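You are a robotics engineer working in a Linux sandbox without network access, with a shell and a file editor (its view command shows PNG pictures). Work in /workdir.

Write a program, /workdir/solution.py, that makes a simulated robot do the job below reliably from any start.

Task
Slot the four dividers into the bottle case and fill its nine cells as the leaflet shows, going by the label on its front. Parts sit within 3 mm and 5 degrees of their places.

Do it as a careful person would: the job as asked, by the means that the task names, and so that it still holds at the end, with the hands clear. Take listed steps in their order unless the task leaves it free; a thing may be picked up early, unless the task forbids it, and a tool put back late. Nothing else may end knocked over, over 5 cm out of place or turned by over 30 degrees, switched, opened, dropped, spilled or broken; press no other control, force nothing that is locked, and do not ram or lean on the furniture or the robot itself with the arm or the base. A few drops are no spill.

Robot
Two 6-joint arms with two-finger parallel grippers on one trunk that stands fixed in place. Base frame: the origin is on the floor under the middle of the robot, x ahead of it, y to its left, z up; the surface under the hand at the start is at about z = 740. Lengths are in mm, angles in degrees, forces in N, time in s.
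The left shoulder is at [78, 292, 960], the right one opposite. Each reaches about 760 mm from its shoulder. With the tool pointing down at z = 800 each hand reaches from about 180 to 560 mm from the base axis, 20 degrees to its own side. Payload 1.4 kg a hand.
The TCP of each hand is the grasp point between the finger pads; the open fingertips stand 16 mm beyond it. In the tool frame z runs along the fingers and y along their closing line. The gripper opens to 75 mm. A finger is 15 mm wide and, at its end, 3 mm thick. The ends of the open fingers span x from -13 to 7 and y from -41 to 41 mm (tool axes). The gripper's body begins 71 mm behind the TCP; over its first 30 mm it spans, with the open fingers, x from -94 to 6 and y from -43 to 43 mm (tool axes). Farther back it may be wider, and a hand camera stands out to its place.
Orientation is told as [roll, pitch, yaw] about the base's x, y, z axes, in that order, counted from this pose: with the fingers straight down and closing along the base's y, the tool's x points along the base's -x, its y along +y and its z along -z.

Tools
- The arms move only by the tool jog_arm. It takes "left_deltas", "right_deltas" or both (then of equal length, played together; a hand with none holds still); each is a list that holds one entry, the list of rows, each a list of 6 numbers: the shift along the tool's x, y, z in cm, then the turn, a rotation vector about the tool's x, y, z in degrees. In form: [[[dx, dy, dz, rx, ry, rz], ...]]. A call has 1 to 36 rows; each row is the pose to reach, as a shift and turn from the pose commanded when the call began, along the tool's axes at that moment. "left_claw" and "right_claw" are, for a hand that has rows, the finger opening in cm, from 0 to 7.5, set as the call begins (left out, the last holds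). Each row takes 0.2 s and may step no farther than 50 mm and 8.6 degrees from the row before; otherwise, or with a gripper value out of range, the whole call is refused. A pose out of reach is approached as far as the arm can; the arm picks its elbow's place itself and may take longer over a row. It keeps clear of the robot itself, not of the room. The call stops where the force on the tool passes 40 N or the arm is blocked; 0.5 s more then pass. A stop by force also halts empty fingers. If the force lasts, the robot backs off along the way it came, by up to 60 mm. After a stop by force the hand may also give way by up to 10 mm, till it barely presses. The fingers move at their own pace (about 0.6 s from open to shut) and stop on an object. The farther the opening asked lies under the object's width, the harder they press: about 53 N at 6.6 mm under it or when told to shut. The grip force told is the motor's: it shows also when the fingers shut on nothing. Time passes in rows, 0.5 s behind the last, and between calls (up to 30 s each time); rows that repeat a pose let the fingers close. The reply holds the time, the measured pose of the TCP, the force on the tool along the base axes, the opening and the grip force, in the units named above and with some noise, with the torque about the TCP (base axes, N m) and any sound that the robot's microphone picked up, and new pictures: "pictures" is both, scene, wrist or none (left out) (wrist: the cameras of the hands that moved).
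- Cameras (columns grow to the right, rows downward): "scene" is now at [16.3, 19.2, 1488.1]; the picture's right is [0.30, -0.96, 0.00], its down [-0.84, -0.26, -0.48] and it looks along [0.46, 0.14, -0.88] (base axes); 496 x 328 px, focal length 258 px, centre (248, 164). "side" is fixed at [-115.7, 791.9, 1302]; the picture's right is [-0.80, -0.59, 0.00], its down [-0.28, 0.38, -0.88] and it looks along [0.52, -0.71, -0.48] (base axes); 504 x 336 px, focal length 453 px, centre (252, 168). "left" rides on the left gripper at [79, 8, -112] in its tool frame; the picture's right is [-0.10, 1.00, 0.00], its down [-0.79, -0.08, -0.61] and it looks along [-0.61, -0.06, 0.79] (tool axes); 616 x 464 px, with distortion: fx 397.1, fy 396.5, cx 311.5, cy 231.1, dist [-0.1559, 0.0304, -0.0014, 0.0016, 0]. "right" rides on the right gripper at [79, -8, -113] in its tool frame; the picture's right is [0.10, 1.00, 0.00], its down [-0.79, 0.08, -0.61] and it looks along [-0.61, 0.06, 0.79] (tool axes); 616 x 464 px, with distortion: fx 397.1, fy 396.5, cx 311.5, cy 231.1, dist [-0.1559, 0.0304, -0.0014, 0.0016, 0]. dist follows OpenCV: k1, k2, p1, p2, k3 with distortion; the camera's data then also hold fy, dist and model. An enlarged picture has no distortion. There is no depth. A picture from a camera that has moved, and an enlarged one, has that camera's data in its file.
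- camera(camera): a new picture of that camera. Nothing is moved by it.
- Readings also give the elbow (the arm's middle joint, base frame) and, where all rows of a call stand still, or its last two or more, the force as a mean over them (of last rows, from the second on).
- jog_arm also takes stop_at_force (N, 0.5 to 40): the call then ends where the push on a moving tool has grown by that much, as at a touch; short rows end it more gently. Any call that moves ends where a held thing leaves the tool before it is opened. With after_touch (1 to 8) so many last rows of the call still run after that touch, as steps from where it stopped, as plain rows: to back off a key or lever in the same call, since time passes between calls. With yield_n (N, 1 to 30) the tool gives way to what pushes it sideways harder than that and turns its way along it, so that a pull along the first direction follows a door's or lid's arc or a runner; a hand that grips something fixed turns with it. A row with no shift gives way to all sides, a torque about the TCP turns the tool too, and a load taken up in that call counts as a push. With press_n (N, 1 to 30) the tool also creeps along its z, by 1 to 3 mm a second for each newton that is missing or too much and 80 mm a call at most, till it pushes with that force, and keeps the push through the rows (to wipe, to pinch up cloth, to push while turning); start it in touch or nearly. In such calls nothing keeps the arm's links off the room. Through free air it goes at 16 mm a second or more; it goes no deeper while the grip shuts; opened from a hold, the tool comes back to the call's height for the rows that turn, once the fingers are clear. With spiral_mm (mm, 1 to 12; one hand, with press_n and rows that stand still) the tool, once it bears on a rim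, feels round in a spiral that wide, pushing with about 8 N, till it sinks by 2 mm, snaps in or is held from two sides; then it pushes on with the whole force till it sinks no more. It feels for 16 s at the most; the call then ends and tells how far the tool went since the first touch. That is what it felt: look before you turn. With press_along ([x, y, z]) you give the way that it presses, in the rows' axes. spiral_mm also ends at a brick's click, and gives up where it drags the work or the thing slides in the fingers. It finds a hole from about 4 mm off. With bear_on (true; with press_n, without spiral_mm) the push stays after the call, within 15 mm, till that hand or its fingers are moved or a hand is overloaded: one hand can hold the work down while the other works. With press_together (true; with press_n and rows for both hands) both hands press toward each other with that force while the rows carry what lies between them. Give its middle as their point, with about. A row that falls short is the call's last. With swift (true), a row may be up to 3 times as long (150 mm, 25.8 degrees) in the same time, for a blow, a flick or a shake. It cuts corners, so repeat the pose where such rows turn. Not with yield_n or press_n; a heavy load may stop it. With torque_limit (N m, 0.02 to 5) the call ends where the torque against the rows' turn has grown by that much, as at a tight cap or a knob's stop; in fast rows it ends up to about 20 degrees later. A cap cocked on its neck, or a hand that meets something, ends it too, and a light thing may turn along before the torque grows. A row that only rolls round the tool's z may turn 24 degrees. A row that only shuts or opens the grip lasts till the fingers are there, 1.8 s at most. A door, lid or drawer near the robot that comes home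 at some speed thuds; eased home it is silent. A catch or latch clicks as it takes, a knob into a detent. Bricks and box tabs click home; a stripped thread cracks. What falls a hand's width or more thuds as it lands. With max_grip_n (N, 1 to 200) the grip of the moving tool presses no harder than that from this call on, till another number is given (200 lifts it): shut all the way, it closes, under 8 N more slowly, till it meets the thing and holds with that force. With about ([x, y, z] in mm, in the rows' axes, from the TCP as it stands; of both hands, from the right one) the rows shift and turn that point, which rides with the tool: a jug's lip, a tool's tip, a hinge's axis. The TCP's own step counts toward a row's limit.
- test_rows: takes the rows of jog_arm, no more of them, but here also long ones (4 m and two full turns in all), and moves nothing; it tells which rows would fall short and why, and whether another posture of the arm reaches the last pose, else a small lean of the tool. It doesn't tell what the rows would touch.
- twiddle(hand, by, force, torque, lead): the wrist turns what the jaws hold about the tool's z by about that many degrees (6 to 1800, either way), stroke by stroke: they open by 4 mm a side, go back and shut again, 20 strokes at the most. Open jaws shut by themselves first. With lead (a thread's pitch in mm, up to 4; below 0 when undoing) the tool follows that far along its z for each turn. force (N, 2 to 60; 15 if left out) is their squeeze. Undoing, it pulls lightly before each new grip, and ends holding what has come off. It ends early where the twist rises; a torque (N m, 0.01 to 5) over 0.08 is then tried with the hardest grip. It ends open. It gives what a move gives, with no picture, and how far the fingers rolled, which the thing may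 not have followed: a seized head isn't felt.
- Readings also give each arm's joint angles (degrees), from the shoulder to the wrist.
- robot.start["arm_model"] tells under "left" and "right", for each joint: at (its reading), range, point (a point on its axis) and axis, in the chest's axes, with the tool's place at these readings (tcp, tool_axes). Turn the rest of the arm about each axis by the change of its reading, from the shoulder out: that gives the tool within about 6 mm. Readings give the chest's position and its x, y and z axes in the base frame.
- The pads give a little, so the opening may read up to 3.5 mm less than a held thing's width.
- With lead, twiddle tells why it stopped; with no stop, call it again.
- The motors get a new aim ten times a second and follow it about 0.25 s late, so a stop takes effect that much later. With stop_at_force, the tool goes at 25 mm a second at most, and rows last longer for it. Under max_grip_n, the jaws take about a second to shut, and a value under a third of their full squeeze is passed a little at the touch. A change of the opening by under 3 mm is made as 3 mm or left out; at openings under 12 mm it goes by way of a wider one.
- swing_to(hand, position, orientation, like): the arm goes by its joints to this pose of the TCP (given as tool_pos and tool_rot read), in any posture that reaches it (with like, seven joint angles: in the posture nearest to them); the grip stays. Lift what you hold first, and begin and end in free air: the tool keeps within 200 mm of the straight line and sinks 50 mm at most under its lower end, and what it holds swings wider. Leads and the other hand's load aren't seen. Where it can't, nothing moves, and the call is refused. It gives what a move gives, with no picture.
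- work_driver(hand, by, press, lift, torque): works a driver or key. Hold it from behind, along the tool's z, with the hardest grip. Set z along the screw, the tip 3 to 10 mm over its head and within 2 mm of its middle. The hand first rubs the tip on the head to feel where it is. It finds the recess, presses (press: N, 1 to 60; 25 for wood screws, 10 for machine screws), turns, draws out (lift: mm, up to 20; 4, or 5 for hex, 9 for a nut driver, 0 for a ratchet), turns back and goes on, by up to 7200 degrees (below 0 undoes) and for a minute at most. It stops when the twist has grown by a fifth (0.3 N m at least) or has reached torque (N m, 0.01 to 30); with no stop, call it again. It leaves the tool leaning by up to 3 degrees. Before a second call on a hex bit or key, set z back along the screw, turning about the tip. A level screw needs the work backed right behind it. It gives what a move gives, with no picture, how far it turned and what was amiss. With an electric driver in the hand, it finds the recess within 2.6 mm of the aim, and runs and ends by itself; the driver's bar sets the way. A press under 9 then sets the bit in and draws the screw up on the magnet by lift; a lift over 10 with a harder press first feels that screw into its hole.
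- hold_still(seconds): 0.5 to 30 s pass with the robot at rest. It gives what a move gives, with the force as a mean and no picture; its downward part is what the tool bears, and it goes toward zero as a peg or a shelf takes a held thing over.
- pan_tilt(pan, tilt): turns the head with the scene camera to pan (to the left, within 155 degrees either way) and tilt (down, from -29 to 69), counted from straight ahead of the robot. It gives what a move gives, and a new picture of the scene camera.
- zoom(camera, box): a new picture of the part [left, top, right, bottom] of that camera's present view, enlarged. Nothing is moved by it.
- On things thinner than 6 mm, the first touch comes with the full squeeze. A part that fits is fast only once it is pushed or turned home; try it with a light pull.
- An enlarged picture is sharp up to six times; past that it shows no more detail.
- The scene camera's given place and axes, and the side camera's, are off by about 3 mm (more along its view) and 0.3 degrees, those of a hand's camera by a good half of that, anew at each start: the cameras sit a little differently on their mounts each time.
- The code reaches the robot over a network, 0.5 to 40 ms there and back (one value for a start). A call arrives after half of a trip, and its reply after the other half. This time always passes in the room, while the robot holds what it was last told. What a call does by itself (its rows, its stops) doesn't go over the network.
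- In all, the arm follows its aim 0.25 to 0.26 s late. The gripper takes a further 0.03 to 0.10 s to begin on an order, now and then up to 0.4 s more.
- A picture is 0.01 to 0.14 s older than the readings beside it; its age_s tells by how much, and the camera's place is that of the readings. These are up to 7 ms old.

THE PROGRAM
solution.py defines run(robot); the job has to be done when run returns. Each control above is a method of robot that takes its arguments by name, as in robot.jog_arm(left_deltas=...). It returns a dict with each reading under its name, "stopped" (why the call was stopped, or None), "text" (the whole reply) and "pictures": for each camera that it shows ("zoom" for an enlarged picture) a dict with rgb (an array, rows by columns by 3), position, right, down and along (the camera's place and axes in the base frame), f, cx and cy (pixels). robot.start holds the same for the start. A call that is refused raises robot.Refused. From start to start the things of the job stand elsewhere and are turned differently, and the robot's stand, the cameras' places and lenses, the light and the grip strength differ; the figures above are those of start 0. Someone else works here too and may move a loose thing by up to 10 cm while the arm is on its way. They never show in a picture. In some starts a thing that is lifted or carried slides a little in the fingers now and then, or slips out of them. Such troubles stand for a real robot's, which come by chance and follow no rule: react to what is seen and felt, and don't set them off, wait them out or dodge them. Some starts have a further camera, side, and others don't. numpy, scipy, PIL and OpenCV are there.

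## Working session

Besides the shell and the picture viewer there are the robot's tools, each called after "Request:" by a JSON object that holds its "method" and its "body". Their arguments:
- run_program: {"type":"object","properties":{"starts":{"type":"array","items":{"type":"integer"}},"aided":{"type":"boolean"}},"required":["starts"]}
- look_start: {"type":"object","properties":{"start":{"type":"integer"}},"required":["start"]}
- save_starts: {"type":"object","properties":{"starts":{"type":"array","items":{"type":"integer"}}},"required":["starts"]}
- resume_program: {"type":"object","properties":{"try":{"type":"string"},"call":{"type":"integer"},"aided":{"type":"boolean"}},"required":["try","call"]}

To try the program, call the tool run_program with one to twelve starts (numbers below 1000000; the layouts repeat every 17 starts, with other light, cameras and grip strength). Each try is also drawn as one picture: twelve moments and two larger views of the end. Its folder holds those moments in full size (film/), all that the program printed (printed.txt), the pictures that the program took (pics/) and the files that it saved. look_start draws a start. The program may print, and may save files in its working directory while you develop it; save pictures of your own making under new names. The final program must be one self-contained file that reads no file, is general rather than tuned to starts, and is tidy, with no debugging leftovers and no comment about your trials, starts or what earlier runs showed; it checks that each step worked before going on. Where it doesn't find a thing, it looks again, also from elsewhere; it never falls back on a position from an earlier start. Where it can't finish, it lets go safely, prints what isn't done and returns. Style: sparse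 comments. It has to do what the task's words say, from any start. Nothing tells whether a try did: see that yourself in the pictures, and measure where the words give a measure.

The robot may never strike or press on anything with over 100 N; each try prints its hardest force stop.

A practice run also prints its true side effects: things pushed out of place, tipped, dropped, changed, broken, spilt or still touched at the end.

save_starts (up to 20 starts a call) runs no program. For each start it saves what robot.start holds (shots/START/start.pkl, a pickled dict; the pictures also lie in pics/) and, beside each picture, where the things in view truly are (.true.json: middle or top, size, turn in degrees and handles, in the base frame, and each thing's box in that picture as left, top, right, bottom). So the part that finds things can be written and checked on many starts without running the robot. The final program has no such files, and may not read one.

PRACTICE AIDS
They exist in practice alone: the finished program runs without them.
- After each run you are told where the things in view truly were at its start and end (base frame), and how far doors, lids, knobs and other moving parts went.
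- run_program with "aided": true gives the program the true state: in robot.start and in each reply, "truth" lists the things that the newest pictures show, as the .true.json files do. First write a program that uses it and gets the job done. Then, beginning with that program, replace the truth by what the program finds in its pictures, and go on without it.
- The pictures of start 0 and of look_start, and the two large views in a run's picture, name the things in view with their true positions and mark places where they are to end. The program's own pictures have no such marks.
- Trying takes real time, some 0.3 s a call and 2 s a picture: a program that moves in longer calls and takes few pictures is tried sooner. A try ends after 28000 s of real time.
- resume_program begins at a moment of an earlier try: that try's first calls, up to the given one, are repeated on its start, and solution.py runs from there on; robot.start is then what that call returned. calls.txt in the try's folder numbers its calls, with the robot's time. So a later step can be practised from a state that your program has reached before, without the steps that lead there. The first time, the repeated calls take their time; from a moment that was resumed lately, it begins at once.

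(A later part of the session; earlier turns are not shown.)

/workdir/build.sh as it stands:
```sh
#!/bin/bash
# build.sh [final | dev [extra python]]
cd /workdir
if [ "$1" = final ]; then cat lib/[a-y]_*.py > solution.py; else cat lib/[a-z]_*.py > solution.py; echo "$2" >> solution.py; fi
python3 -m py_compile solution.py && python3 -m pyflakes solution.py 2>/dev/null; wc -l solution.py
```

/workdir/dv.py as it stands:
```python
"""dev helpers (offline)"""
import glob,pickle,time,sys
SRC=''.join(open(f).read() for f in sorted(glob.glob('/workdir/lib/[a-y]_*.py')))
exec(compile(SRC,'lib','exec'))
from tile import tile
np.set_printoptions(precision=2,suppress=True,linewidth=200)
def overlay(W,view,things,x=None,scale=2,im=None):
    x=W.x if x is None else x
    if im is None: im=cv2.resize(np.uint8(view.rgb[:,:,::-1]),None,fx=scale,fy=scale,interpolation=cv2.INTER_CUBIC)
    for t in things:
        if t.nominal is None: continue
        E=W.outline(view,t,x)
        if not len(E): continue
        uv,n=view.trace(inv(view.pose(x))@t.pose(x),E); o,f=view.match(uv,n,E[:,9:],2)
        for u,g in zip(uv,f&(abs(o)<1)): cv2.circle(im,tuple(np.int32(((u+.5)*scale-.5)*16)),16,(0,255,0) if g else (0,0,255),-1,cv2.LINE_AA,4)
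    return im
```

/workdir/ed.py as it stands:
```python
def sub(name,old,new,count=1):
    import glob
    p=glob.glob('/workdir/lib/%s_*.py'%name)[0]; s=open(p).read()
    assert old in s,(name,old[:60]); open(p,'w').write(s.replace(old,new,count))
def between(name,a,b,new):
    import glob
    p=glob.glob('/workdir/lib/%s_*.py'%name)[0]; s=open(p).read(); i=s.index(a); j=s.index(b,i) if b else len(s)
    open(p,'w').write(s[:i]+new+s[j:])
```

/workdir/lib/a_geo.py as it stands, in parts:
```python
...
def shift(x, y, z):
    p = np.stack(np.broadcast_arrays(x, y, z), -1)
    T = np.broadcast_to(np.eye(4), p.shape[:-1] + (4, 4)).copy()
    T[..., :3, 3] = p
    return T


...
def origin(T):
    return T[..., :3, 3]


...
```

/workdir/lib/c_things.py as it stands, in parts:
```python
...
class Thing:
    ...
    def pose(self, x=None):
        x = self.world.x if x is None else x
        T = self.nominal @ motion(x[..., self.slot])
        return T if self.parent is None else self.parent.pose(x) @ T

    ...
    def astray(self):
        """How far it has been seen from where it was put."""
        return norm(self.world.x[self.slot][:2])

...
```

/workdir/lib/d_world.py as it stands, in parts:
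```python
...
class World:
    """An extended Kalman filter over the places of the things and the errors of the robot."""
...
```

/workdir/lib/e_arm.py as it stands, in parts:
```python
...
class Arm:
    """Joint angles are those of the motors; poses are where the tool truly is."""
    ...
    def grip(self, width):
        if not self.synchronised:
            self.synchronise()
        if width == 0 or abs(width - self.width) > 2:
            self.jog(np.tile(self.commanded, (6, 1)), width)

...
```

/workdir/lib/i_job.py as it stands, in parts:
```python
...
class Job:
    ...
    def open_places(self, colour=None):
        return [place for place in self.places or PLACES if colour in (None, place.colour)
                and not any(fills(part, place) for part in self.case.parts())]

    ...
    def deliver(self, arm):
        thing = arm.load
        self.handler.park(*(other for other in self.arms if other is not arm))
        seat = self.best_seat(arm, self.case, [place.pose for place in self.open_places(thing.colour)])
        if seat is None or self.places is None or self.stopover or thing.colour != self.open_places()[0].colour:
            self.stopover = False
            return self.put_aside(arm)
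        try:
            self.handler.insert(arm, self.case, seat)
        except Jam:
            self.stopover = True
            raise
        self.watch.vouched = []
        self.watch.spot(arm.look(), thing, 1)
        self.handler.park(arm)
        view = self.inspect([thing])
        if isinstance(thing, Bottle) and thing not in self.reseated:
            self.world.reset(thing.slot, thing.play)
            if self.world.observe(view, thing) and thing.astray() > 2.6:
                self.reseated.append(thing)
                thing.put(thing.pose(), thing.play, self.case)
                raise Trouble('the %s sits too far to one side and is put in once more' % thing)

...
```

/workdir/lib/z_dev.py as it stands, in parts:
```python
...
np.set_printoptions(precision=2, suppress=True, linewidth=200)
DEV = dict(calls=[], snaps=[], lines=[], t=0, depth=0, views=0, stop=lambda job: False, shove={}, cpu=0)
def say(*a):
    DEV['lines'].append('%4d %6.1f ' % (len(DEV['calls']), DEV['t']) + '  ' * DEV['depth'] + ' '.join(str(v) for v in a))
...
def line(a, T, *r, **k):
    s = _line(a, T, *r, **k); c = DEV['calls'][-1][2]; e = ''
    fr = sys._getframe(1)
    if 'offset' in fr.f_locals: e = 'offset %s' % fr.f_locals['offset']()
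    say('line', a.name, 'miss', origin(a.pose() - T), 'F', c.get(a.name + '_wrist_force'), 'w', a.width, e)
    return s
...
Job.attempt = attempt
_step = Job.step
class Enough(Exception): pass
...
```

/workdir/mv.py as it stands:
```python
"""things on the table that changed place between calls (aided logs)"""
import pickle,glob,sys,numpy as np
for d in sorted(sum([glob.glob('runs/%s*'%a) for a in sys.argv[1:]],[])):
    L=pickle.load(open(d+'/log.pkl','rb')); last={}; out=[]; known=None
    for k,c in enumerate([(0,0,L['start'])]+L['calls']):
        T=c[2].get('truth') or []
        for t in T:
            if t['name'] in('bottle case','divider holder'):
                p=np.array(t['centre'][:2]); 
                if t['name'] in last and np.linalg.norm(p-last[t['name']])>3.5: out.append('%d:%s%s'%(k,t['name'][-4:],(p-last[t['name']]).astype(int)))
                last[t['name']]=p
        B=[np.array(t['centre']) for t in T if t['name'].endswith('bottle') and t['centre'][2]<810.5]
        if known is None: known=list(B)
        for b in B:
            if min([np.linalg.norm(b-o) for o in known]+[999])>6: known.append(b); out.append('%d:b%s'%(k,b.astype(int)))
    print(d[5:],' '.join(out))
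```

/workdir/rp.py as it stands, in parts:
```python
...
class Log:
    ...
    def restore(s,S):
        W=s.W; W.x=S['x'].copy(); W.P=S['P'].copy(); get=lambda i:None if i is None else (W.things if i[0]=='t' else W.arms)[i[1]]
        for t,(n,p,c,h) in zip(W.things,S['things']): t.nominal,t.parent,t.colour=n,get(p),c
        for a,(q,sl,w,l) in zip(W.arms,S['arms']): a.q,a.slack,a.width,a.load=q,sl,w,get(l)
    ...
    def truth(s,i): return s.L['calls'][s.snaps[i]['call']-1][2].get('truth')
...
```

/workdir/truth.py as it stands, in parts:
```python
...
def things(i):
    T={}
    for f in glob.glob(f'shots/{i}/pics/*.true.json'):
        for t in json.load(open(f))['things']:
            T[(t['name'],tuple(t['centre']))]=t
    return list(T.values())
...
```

```bash
cd /workdir && export OMP_NUM_THREADS=1 && cat > t26.py <<'EOF'
from rp import *
for run in sys.argv[1:]:
  for d in sorted(glob.glob('runs/%s*'%run)):
    G=Log(d+'/log.pkl'); W=G.W; o=''
    for i,S in enumerate(G.snaps):
        if S['who']!='head': continue
        for k,caller,a,n,x,nom,sp in S['fits']:
            t=W.things[k]
            if caller=='observe' and isinstance(t,Bottle) and S['things'][k][1]==('t',0) and n>=24 and np.ndim(sp)==0:
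                G.restore(S); T=G.truth(i); e=''
                if T:
                    c=[u for u in T if u['name']=='bottle case'][0]; C=W.things[0].pose(x)
                    p=origin(t.pose(x)); b=min(T,key=lambda u:norm(np.array(u['centre'][:2])-c['centre'][:2]-(p-origin(C))[:2])+100*(not u['name'].endswith('bottle')))
                    e=(np.array(b['centre'][:2])-c['centre'][:2])@C[:2,:2]-origin(nom)[:2]
                    e='%s=%.1f'%(e.round(1),norm(e))
                o+='\n  v%d %d/%d %s=%.1f truth %s'%(i,a,n,x[t.slot][:2].round(1)@nom[:2,:2].T,norm(x[t.slot][:2]),e)
    print(d,o)
EOF
python3 t26.py 017
```

```text
runs/017_start48 
  v65 56/59 [0.72 1.48]=1.6 truth [0.1 1.4]=1.4
  v73 57/59 [-0.38  2.17]=2.2 truth [0.3 1.4]=1.4
  v84 55/58 [-0.06 -0.13]=0.2 truth [ 0.8 -0.7]=1.1
  v92 53/60 [1.1 2.4]=2.7 truth [1.6 1.9]=2.5
  v111 48/58 [ 0.23 -0.79]=0.8 truth [-0.1 -0.5]=0.5
  v120 48/58 [1.16 1.41]=1.8 truth [0.4 1.1]=1.2
  v131 53/61 [0.2 2.3]=2.3 truth [-0.4  2.5]=2.5
  v141 43/45 [0.21 0.88]=0.9 truth [-0.5  1.3]=1.4
  v150 45/48 [0.79 1.31]=1.5 truth [1.7 0.4]=1.8
runs/017_start49 
  v63 57/60 [0.88 1.13]=1.4 truth [1.4 2.4]=2.7
  v74 50/55 [1.72 2.21]=2.8 truth [1.2 2.6]=2.8
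  v94 54/59 [0.13 1.43]=1.4 truth [0.3 2.2]=2.2
  v102 51/61 [0.71 0.68]=1.0 truth [0.4 1.1]=1.1
  v112 49/50 [0.95 0.51]=1.1 truth [0.2 1.6]=1.6
  v121 32/43 [-0.3   0.05]=0.3 truth [-1.6  0.2]=1.6
  v129 48/55 [2.08 1.61]=2.6 truth [2.7 2.4]=3.6
  v148 42/48 [-1.45 -0.76]=1.6 truth [-1.6 -0.2]=1.6
  v157 43/50 [0.66 1.08]=1.3 truth [-0.4  2. ]=2.1
runs/017_start50 
  v62 54/58 [0.4  0.46]=0.6 truth [ 0.9 -0.3]=0.9
  v70 56/57 [-1.73  1.  ]=2.0 truth [-2.2  0.5]=2.2
  v85 55/57 [-0.22  1.05]=1.1 truth [-1.1  1.2]=1.6
  v93 52/57 [-0.99  0.09]=1.0 truth [-1.7  0.4]=1.7
  v104 50/53 [-0.89  0.05]=0.9 truth [-1.3 -0.5]=1.4
  v117 46/49 [0.29 0.9 ]=1.0 truth [-0.2  0.3]=0.4
  v125 47/50 [0.23 0.79]=0.8 truth [-0.   0.7]=0.7
  v134 45/50 [-0.18  1.19]=1.3 truth [-0.5  0.1]=0.5
  v142 41/44 [0.1  0.63]=0.7 truth [0.1 1.2]=1.2
runs/017_start51 
```

```bash
cd /workdir && export OMP_NUM_THREADS=1 && cat > e32.py <<'EOF'
from ed import *
sub('i','thing.astray() > 2.6','thing.astray() > 2.5')
sub('z',"_step = Job.step","""_find = World.find
def find(W, v, t):
    if v.who == 'head' and W.things.index(t) in DEV['blind']: return False
    return _find(W, v, t)
World.find = find
_reach = Arm.reach
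def reach(a, T, *r):
    n = len(DEV['job'].open_places())
    if a.load and n in DEV['drop']:
        h = DEV['drop'].pop(n); say('DROP', a.load, h); print('DROP', a.load, h); t = a.load
        a.line(shift(0, 0, h) @ a.pose()); a.load = None; a.grip(t.opening); a.line(shift(0, 0, 35) @ a.pose()); a.grip(0); a.load = t
    return _reach(a, T, *r)
Arm.reach = reach
_step = Job.step""")
sub('z',"shove={},","shove={}, blind=[], drop={},")
EOF
python3 e32.py && ./build.sh dev "DEV['shove']={(13,True):'case'}; DEV['blind']=[9]; DEV['drop']={12:17,10:24}; DEV['stop']=lambda j: len(j.open_places())<=6"
```

```text
1892 solution.py
```

Request:
{"method": "run_program", "body": {"starts": [68,54,56], "aided": true}}

```text
start 68: the program ran to its end; ended at 691 s after 388 calls; force stops 0; side effects: none; picture: runs/018_start68/film.png
truly, at the start (base frame, mm): bottle case middle [434.0, 213.0, 783.0], turned 98.0 degrees; divider middle [324.0, 456.0, 785.0], turned -99.0 degrees; divider middle [373.0, 448.0, 785.0], turned -99.0 degrees; divider middle [423.0, 441.0, 785.0], turned -99.0 degrees; divider middle [472.0, 433.0, 785.0], turned -99.0 degrees; body wash bottle middle [285.0, 96.0, 808.0], turned 175.0 degrees; shampoo bottle middle [314.0, -21.0, 808.0], turned -136.0 degrees; hand lotion bottle middle [336.0, -145.0, 808.0], turned -142.0 degrees; shampoo bottle middle [421.0, -31.0, 808.0], turned -116.0 degrees; hand lotion bottle middle [421.0, -112.0, 808.0], turned -100.0 degrees; body wash bottle middle [384.0, -225.0, 808.0], turned -91.0 degrees; hand lotion bottle middle [512.0, 49.0, 808.0], turned -73.0 degrees; body wash bottle middle [544.0, -38.0, 808.0], turned -86.0 degrees; shampoo bottle middle [615.0,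 -115.0, 808.0], turned -47.0 degrees; divider holder middle [398.0, 444.0, 754.0], turned -99.0 degrees; leaflet middle [709.0, 244.0, 873.0], turned -90.0 degrees
truly, at the end (base frame, mm): bottle case middle [432.0, 214.0, 783.0], turned 98.0 degrees; divider middle [408.0, 211.0, 783.0], turned 98.0 degrees; divider middle [456.0, 218.0, 783.0], turned 98.0 degrees; divider middle [429.0, 238.0, 783.0], turned -172.0 degrees; divider middle [436.0, 191.0, 783.0], turned -172.0 degrees; body wash bottle middle [285.0, 96.0, 808.0], turned 175.0 degrees; shampoo bottle middle [366.0, 51.0, 761.0], turned 143.0 degrees; hand lotion bottle middle [336.0, -145.0, 808.0], turned -142.0 degrees; shampoo bottle middle [393.0, 160.0, 812.0], turned -88.0 degrees; hand lotion bottle middle [421.0, -112.0, 808.0], turned -100.0 degrees; body wash bottle middle [384.0, -225.0, 808.0], turned -91.0 degrees; hand lotion bottle middle [512.0, 49.0, 808.0], turned -73.0 degrees; body wash bottle middle [544.0, -38.0, 808.0], turned -86.0 degrees; shampoo bottle middle [431.0, 214.0, 812.0], turned 51.0 degrees; divider holder middle [399.0, 444.0, 754.0], turned -99.0 degrees
 388  691.4  filled 6 calls 388 pics 134 real 791 cpu 56
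SHOVE case [-43.  49.   0.]
Trouble: the case has been moved
DROP brown divider 17
Trouble: the brown divider has left the hand
DROP white divider 24
Trouble: the white divider has left the hand
Trouble: no green bottle was to be seen
Trouble: the grip on the green bottle failed
Trouble: the green bottle is not where it was
Trouble: the green bottle is not where it was
Trouble: the green bottle is not where it was
Trouble: the green bottle is not where it was
Trouble: the green bottle has been moved
Trouble: the green bottle is not where it was
Not done: green bottle, orange bottle, orange bottle, orange bottle, purple bottle, purple bottle, purple bottle

start 54: the program ran to its end; ended at 517 s after 309 calls; force stops 0; side effects: none; picture: runs/018_start54/film.png
truly, at the start (base frame, mm): bottle case middle [325.0, 107.0, 783.0], turned -164.0 degrees; divider middle [245.0, 293.0, 785.0], turned -55.0 degrees; divider middle [286.0, 322.0, 785.0], turned -55.0 degrees; divider middle [327.0, 350.0, 785.0], turned -55.0 degrees; divider middle [368.0, 379.0, 785.0], turned -55.0 degrees; body wash bottle middle [204.0, -40.0, 808.0], turned 174.0 degrees; shampoo bottle middle [242.0, -220.0, 808.0], turned -177.0 degrees; hand lotion bottle middle [240.0, -313.0, 808.0], turned -79.0 degrees; shampoo bottle middle [335.0, -128.0, 808.0], turned -104.0 degrees; hand lotion bottle middle [367.0, -202.0, 808.0], turned -71.0 degrees; body wash bottle middle [346.0, -290.0, 808.0], turned -88.0 degrees; hand lotion bottle middle [441.0, -101.0, 808.0], turned -67.0 degrees; body wash bottle middle [468.0, -170.0, 808.0], turned -13.0 degrees; shampoo bottle middle [526.0, -273.0, 808.0], turned -58.0 degrees; divider holder middle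 [307.0, 336.0, 754.0], turned -55.0 degrees; leaflet middle [673.0, 82.0, 873.0], turned -84.0 degrees
truly, at the end (base frame, mm): bottle case middle [319.0, 116.0, 783.0], turned -164.0 degrees; divider middle [313.0, 139.0, 783.0], turned 16.0 degrees; divider middle [326.0, 94.0, 783.0], turned 16.0 degrees; divider middle [296.0, 109.0, 783.0], turned -74.0 degrees; divider middle [342.0, 123.0, 783.0], turned -74.0 degrees; body wash bottle middle [204.0, -40.0, 808.0], turned 174.0 degrees; shampoo bottle middle [261.0, 150.0, 812.0], turned -170.0 degrees; hand lotion bottle middle [240.0, -313.0, 808.0], turned -79.0 degrees; shampoo bottle middle [377.0, 85.0, 812.0], turned -78.0 degrees; hand lotion bottle middle [367.0, -202.0, 808.0], turned -71.0 degrees; body wash bottle middle [346.0, -290.0, 808.0], turned -88.0 degrees; hand lotion bottle middle [441.0, -101.0, 808.0], turned -67.0 degrees; body wash bottle middle [468.0, -170.0, 808.0], turned -13.0 degrees; shampoo bottle middle [318.0, 116.0, 812.0], turned -2.0 degrees; divider holder middle [307.0, 336.0, 754.0], turned -55.0 degrees
 309  516.9  filled 7 calls 309 pics 103 real 625 cpu 40
SHOVE case [ 14. -17.   0.]
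Trouble: the case has been moved
DROP brown divider 17
Trouble: the brown divider has left the hand
DROP white divider 24
Trouble: the white divider has left the hand
Trouble: no green bottle was to be seen

start 56: the program ran to its end; ended at 570 s after 336 calls; force stops 0; side effects: none; picture: runs/018_start56/film.png
truly, at the start (base frame, mm): bottle case middle [375.0, 27.0, 783.0], turned 0.0 degrees; divider middle [371.0, 274.0, 785.0], turned -79.0 degrees; divider middle [420.0, 284.0, 785.0], turned -79.0 degrees; divider middle [469.0, 294.0, 785.0], turned -79.0 degrees; divider middle [518.0, 304.0, 785.0], turned -79.0 degrees; body wash bottle middle [343.0, -126.0, 808.0], turned 27.0 degrees; shampoo bottle middle [307.0, -245.0, 808.0], turned 151.0 degrees; hand lotion bottle middle [306.0, -328.0, 808.0], turned -151.0 degrees; shampoo bottle middle [540.0, -127.0, 808.0], turned -88.0 degrees; hand lotion bottle middle [398.0, -213.0, 808.0], turned -68.0 degrees; body wash bottle middle [394.0, -426.0, 808.0], turned -54.0 degrees; hand lotion bottle middle [459.0, -121.0, 808.0], turned 159.0 degrees; body wash bottle middle [515.0, -210.0, 808.0], turned -31.0 degrees; shampoo bottle middle [553.0, -388.0, 808.0], turned 64.0 degrees; divider holder middle [444.0, 289.0, 754.0], turned -79.0 degrees
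truly, at the end (base frame, mm): bottle case middle [371.0, 31.0, 783.0], turned 0.0 degrees; divider middle [371.0, 54.0, 783.0], turned 0.0 degrees; divider middle [371.0, 6.0, 783.0], turned 0.0 degrees; divider middle [346.0, 30.0, 783.0], turned -90.0 degrees; divider middle [395.0, 30.0, 783.0], turned -90.0 degrees; body wash bottle middle [343.0, -126.0, 808.0], turned 27.0 degrees; shampoo bottle middle [372.0, 30.0, 812.0], turned -169.0 degrees; hand lotion bottle middle [306.0, -328.0, 808.0], turned -151.0 degrees; shampoo bottle middle [322.0, 77.0, 812.0], turned -58.0 degrees; hand lotion bottle middle [398.0, -213.0, 808.0], turned -68.0 degrees; body wash bottle middle [394.0, -426.0, 808.0], turned -54.0 degrees; hand lotion bottle middle [459.0, -121.0, 808.0], turned 159.0 degrees; body wash bottle middle [515.0, -210.0, 808.0], turned -31.0 degrees; shampoo bottle middle [418.0, -18.0, 812.0], turned 114.0 degrees; divider holder middle [445.0, 289.0, 754.0], turned -79.0 degrees
 336  569.6  filled 7 calls 336 pics 112 real 671 cpu 47
SHOVE case [57. 66.  0.]
Trouble: the case has been moved
DROP brown divider 17
Trouble: the brown divider has left the hand
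DROP white divider 24
Trouble: the white divider has left the hand
Trouble: no green bottle was to be seen
```

```bash
cd /workdir && export OMP_NUM_THREADS=1 && python3 mv.py 018_start68; awk '/no green bottle/{f=1} f' runs/018_start68/log.txt | cut -c1-200 | head -150
```

```text
018_start68 308:b[366  51 761] 310:b[291 -24 809]
```

View /workdir/runs/018_start68/film.png

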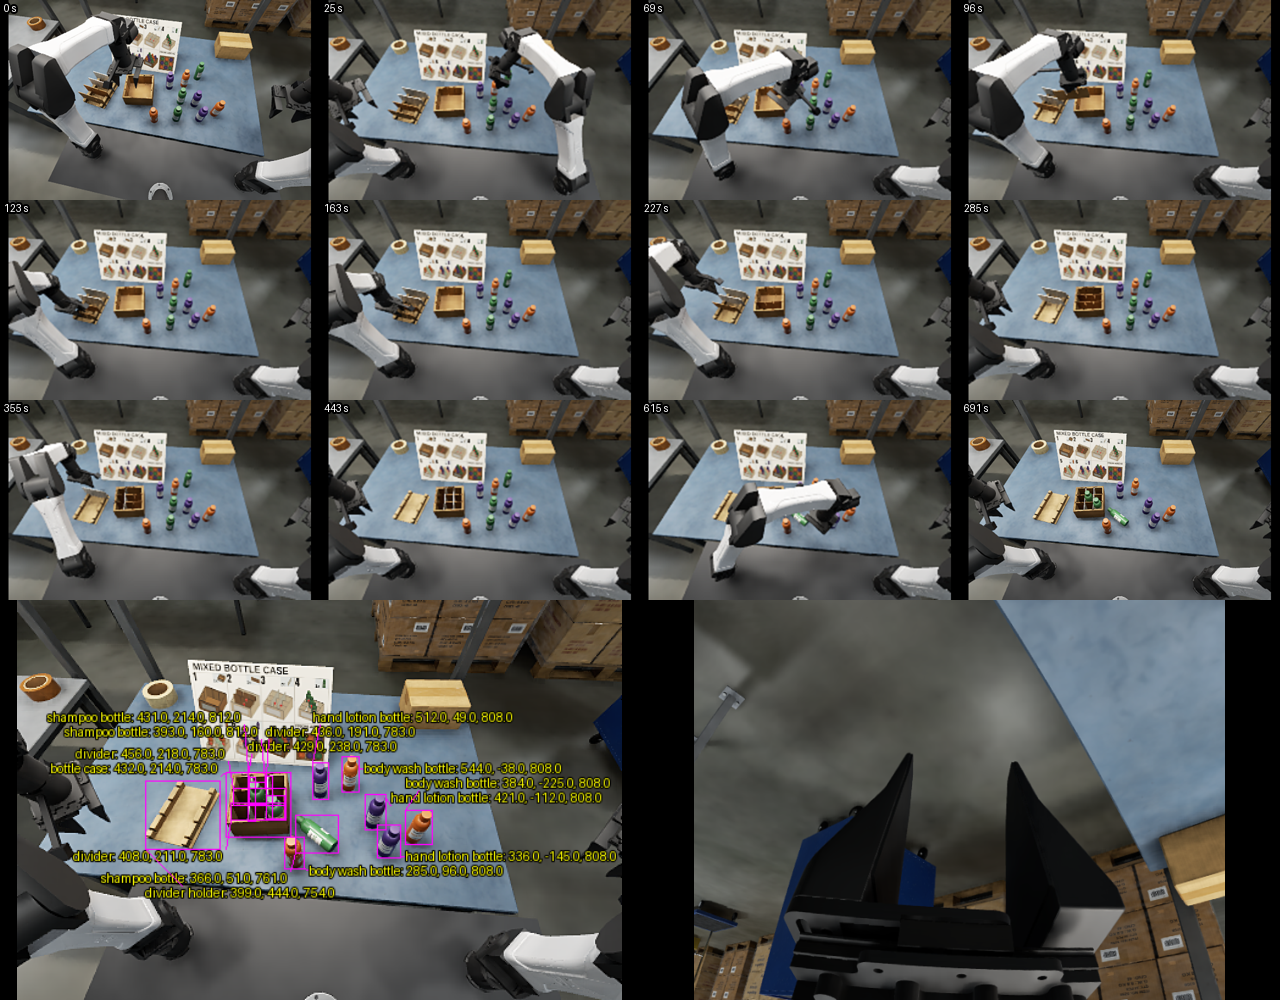

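```bash
cd /workdir && export OMP_NUM_THREADS=1 && awk '$1>=280' runs/018_start68/log.txt | cut -c1-170 | head -150
```

```text
 280  470.8   line left miss [ 0.51 -0.37  1.57] F [6.4, -4.9, 1.5] w 24.1 offset [ 0.66 -0.99 97.58]
 281  470.8   v94 left case#0 51/51 [-0.55  0.33 -0.04  0.03  0.02  0.07] 
 281  470.8   v94 left green bottle#7 51/62 [-0.45  1.13  0.59  0.36  0.1  -0.  ] 
 282  470.8   v95 head case#0 179/180 [-1.55  0.09 -0.05 -0.01 -0.   -0.13] 
 282  470.8   v95 head green bottle#7 62/64 [ 0.61 -1.14 -0.98 -0.2  -0.06  0.  ] 
 283  472.7   line left miss [-0.2   0.27 -1.48] F [6.2, -2.4, 0.6] w 24.1 offset [-0.21  0.38 87.02]
 284  474.3   line left miss [0.33 0.12 0.27] F [0.7, -0.7, 0.8] w 24.1 offset [ 0.29 -0.08 82.77]
 285  476.2   line left miss [ 0.32 -0.05  0.73] F [0.7, 0.6, 2.1] w 24.1 offset [ 0.68 -0.49 66.74]
 286  478.1   line left miss [-0.16 -0.13  1.67] F [0.2, 0.6, 1.7] w 24.1 offset [ 0.11 -0.53 39.18]
 287  480.1   line left miss [-0.27  0.03  1.43] F [0.2, 0.3, 0.8] w 24.1 offset [ 0.1  -0.34 10.44]
 288  482.0   line left miss [-0.01 -0.1   1.61] F [0.9, 0.0, 1.9] w 24.1 offset [ 0.27 -0.59 -0.38]
 291  486.3 v96 left case#0 78/86 [ 0.58 -0.88  0.08 -0.03 -0.05 -0.09] 
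 291  486.3 v96 left green bottle#7 43/57 [ 1.61  0.56  0.18  0.21 -0.23  0.01] 
 293  489.8 v97 head case#0 200/200 [-0.72  0.56 -0.04 -0.   -0.    0.01] 
 293  489.8 v97 head green bottle#7 53/59 [ 1.36 -0.22  0.09 -0.06  0.13  0.  ] 
 293  489.8 TAKE right green bottle#8 tilt 40 at [ 616. -114.  740.]
 297  496.8   v99 right green bottle#8 57/62 [ 0.55 -2.93  1.82 -0.07 -0.31  0.04] 
 298  499.2   line right miss [ 0.13 -1.39  0.08] F [-10.1, -3.8, -0.1] w 44.1 
 299  501.3   line right miss [-0.61 -0.74  0.2 ] F [-11.3, -4.5, -0.9] w 44.1 
 301  505.2   line right miss [ -4.48  -1.33 -10.77] F [0.3, -0.9, -6.3] w 24.1 
 302  506.7   line right miss [-0.81 -0.12 -3.62] F [0.5, -1.3, -5.3] w 24.1 
 302  506.7   -> width 24.1
 302  506.7 SET_DOWN [290. -25. 740.]
 306  513.1   v101 right green bottle#8 40/48 [-0.11 -0.41  1.21  0.32 -0.02 -0.01] 
 307  513.1   v102 head green bottle#8 27/33 [-0.35  0.48 -2.33  0.13 -0.03  0.02] 
 309  518.1   line right miss [-1.14 -0.71 -1.36] F [-0.1, -0.6, 2.4] w 24.1 
 310  519.8   line right miss [0.43 1.27 1.32] F [0.0, -0.7, 2.3] w 24.1 
 312  523.6 TAKE left green bottle#8 tilt 10 at [290. -24. 740.]
 317  534.0   v104 left green bottle#8 77/86 [ 1.47  0.04  0.06 -0.01 -0.02  0.01] 
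 318  536.2   line left miss [ 0.03  0.36 -0.13] F [0.6, 0.0, 2.4] w 44.1 
 319  538.3   line left miss [-0.23 -0.3   0.41] F [0.6, 1.2, 3.1] w 44.1 
 321  542.2   line left miss [ 0.21 -0.67 -3.6 ] F [0.1, -0.8, -5.8] w 23.8 
 321  542.2   -> width 23.8
 321  542.2 INSERT left green bottle case seat [0. 0. 4.] tilt 10
 326  549.9   v106 left case#0 64/65 [ 0.64 -0.06 -0.31  0.01  0.05  0.03] 
 326  549.9   v106 left green bottle#8 47/65 [-1.72 -0.5   0.23 -0.11  0.72  0.01] 
 329  555.9   line left miss [ 1.58  1.44 -0.16] F [8.4, -1.3, 0.7] w 23.8 offset [ 2.11 -1.52 95.85]
 330  555.9   v107 left case#0 67/67 [-0.29 -0.4   0.19 -0.03 -0.03 -0.03] 
 330  555.9   v107 left green bottle#8 59/65 [ 0.33  0.42  0.11  0.13 -0.11  0.01] 
 331  555.9   v108 head case#0 178/178 [-0.39  0.39 -0.03 -0.   -0.01 -0.04] 
 331  555.9   v108 head green bottle#8 50/50 [ 0.18 -0.48 -0.05 -0.11 -0.06 -0.  ] 
 332  557.8   line left miss [ 1.35 -0.3  -0.93] F [9.8, -1.8, 1.2] w 23.8 offset [ 0.02 -1.34 87.57]
 333  559.3   line left miss [-0.04 -0.22 -0.24] F [8.3, -2.2, 0.9] w 23.8 offset [-0.11 -0.19 82.27]
 334  561.2   line left miss [-0.12 -0.53 -0.68] F [0.6, -0.6, 0.4] w 23.8 offset [-0.5  -0.1  65.33]
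 335  563.2   line left miss [-0.34 -0.31  0.54] F [0.5, -0.9, 2.2] w 23.8 offset [-0.3   0.19 38.04]
 336  565.1   line left miss [-0.35 -0.34  0.52] F [-0.1, -0.7, 0.8] w 23.8 offset [-0.47  0.24  9.52]
 337  566.8   line left miss [-1.39 -0.08  1.4 ] F [-0.4, -0.3, 3.5] w 23.8 offset [-0.72  1.82 -0.6 ]
 340  570.7 v109 left case#0 70/70 [ 0.91  0.07  0.01  0.   -0.03  0.07] 
 340  570.7 v109 left green bottle#8 55/64 [-1.41  1.72  0.38  0.1   0.11  0.01] 
 342  574.0 v110 head case#0 200/200 [-0.72 -0.09 -0.01 -0.   -0.01 -0.02] 
 342  574.0 v110 head green bottle#8 49/56 [-0.37  1.09 -0.01  0.04 -0.05  0.  ] 
 344  577.1 v111 left green bottle#9 35/42 [-0.   -2.02 -0.77 -1.4   0.   -0.  ] 
 345  581.4 TAKE_STOCK 
 346  581.4   v112 head green bottle#9 38/86 [-0.    0.64 -7.39  0.16  0.    0.  ] (check)
 346  581.4   -> [('case', [434.0, 216.0, 740.0]), ('rack', [402.0, 446.0, 740.0]), ('green bottle', [385.0, 77.0, 761.0]), ('orange bottle', [545.0, -37.0, 740.0]), ('or
 346  581.4 TAKE right green bottle#9 tilt 50 at [385.  77. 761.]
 348  586.6   v113 head green bottle#9 39/86 [-0.    0.54 -7.81  0.1   0.    0.  ] (check)
 349  586.6   v114 right green bottle#9 42/53 [-0.5  -0.1  -5.98  0.19  0.07  0.01] 
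 349  586.6   v114 right green bottle#9 42/53 [ 0.12 -0.13 -7.39  0.19 -0.01 -0.  ] 
 351  590.1   v115 right green bottle#9 45/86 [-2.43 -1.1   0.7  -0.07  0.21 -0.01] 
 351  590.1   v115 right green bottle#9 43/86 [ -1.25  -1.31 -15.02   0.08   0.09  -0.  ] 
 352  592.0   line right miss [0.17 1.27 0.92] F [-2.8, -4.8, 3.7] w 44.1 
 353  594.2   line right miss [0.35 0.86 0.84] F [-3.0, -4.7, 3.0] w 44.1 
 356  600.4   TROUBLE the grip on the green bottle failed
 356  600.4 TAKE_STOCK 
 359  607.3   v116 head green bottle#9 40/86 [-0.    1.63 -5.23  0.16 -0.    0.  ] (check)
 359  607.3   -> [('case', [434.0, 216.0, 740.0]), ('rack', [401.0, 446.0, 740.0]), ('green bottle', [388.0, 81.0, 761.0]), ('orange bottle', [545.0, -37.0, 740.0]), ('or
 359  607.3 TAKE left green bottle#9 tilt 80 at [388.  81. 761.]
 362  614.5   v118 left green bottle#9 19/41 [-0.01  1.13  0.01  0.26 -0.    0.  ] 
 362  614.5   v118 left green bottle#9 19/41 [ 0.    1.38  0.02  0.43  0.   -0.  ] 
 362  614.5   TROUBLE the green bottle is not where it was
 362  614.5 TAKE_STOCK 
 364  621.3   v119 head green bottle#9 38/86 [-0.    1.71 -4.71  0.2  -0.    0.  ] (check)
 364  621.3   -> [('case', [434.0, 216.0, 740.0]), ('rack', [401.0, 446.0, 740.0]), ('green bottle', [388.0, 81.0, 761.0]), ('orange bottle', [545.0, -37.0, 740.0]), ('or
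 364  621.3 TAKE left green bottle#9 tilt 80 at [388.  81. 761.]
 366  628.6   v120 head case#0 13/27 [-0.84  0.68 -0.    0.    0.   -0.23] (check)
 367  628.6   v121 left green bottle#9 19/42 [-0.03  1.3   0.01  0.25 -0.    0.01] 
 367  628.6   v121 left green bottle#9 20/42 [-0.01  1.42  0.02  0.34 -0.    0.  ] 
 367  628.6   TROUBLE the green bottle is not where it was
 367  628.6 TAKE_STOCK 
 369  635.4   v122 head green bottle#9 38/86 [-0.    1.64 -4.83  0.17 -0.    0.  ] (check)
 369  635.4   -> [('case', [434.0, 216.0, 740.0]), ('rack', [401.0, 446.0, 740.0]), ('green bottle', [388.0, 81.0, 761.0]), ('orange bottle', [545.0, -37.0, 740.0]), ('or
 369  635.4 TAKE left green bottle#9 tilt 70 at [388.  81. 761.]
 372  642.6   v124 left green bottle#9 24/48 [-0.02  1.2  -0.01 -0.   -0.    0.01] 
 372  642.6   v124 left green bottle#9 24/48 [-0.    1.15 -0.01 -0.04  0.    0.  ] 
 372  642.6   TROUBLE the green bottle is not where it was
 372  642.6 TAKE_STOCK 
 374  649.4   v125 head green bottle#9 38/86 [-0.    1.69 -5.02  0.2  -0.    0.  ] (check)
 374  649.4   -> [('case', [434.0, 216.0, 740.0]), ('rack', [401.0, 446.0, 740.0]), ('green bottle', [388.0, 81.0, 761.0]), ('orange bottle', [545.0, -37.0, 740.0]), ('or
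 374  649.4 TAKE left green bottle#9 tilt 60 at [388.  81. 761.]
 377  656.6   v127 left green bottle#9 21/61 [-0.02  0.43 -0.    0.08  0.    0.  ] 
 377  656.6   v127 left green bottle#9 21/61 [-0.02  0.45  0.    0.1   0.    0.  ] 
 377  656.6   TROUBLE the green bottle is not where it was
 377  656.6 TAKE_STOCK 
 379  663.5   v128 head green bottle#9 38/86 [-0.    1.7  -4.24  0.17 -0.    0.  ] (check)
 379  663.5   -> [('case', [434.0, 216.0, 740.0]), ('rack', [401.0, 446.0, 740.0]), ('green bottle', [388.0, 81.0, 761.0]), ('orange bottle', [545.0, -37.0, 740.0]), ('or
 379  663.5 TAKE left green bottle#9 tilt 90 at [388.  81. 761.]
 381  670.7   v129 head green bottle#9 14/54 [-0.    2.28  0.02  0.59  0.    0.  ] (check)
 381  670.7   TROUBLE the green bottle has been moved
 381  670.7 TAKE_STOCK 
 383  677.3   v130 head green bottle#9 39/86 [-0.    1.65 -5.06  0.15 -0.    0.  ] (check)
 383  677.3   -> [('case', [434.0, 216.0, 740.0]), ('rack', [401.0, 446.0, 740.0]), ('green bottle', [388.0, 81.0, 761.0]), ('orange bottle', [545.0, -37.0, 740.0]), ('or
 383  677.3 TAKE left green bottle#9 tilt 80 at [388.  81. 761.]
 386  684.6   v132 left green bottle#9 19/41 [-0.05  2.72 -0.01  0.1  -0.    0.02] 
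 386  684.6   v132 left green bottle#9 19/41 [-0.01  2.79  0.01  0.14 -0.    0.  ] 
 386  684.6   TROUBLE the green bottle is not where it was
 386  684.6 TAKE_STOCK 
 388  691.4   v133 head green bottle#9 37/86 [-0.    1.67 -4.66  0.17 -0.    0.  ] (check)
 388  691.4   -> [('case', [434.0, 216.0, 740.0]), ('rack', [401.0, 446.0, 740.0]), ('green bottle', [388.0, 81.0, 761.0]), ('orange bottle', [545.0, -37.0, 740.0]), ('or
 388  691.4  filled 6 calls 388 pics 134 real 791 cpu 56
```

```bash
cd /workdir && export OMP_NUM_THREADS=1 && python3 rp.py 018_start68 111 112 115 102
```

```text
(no output)
```

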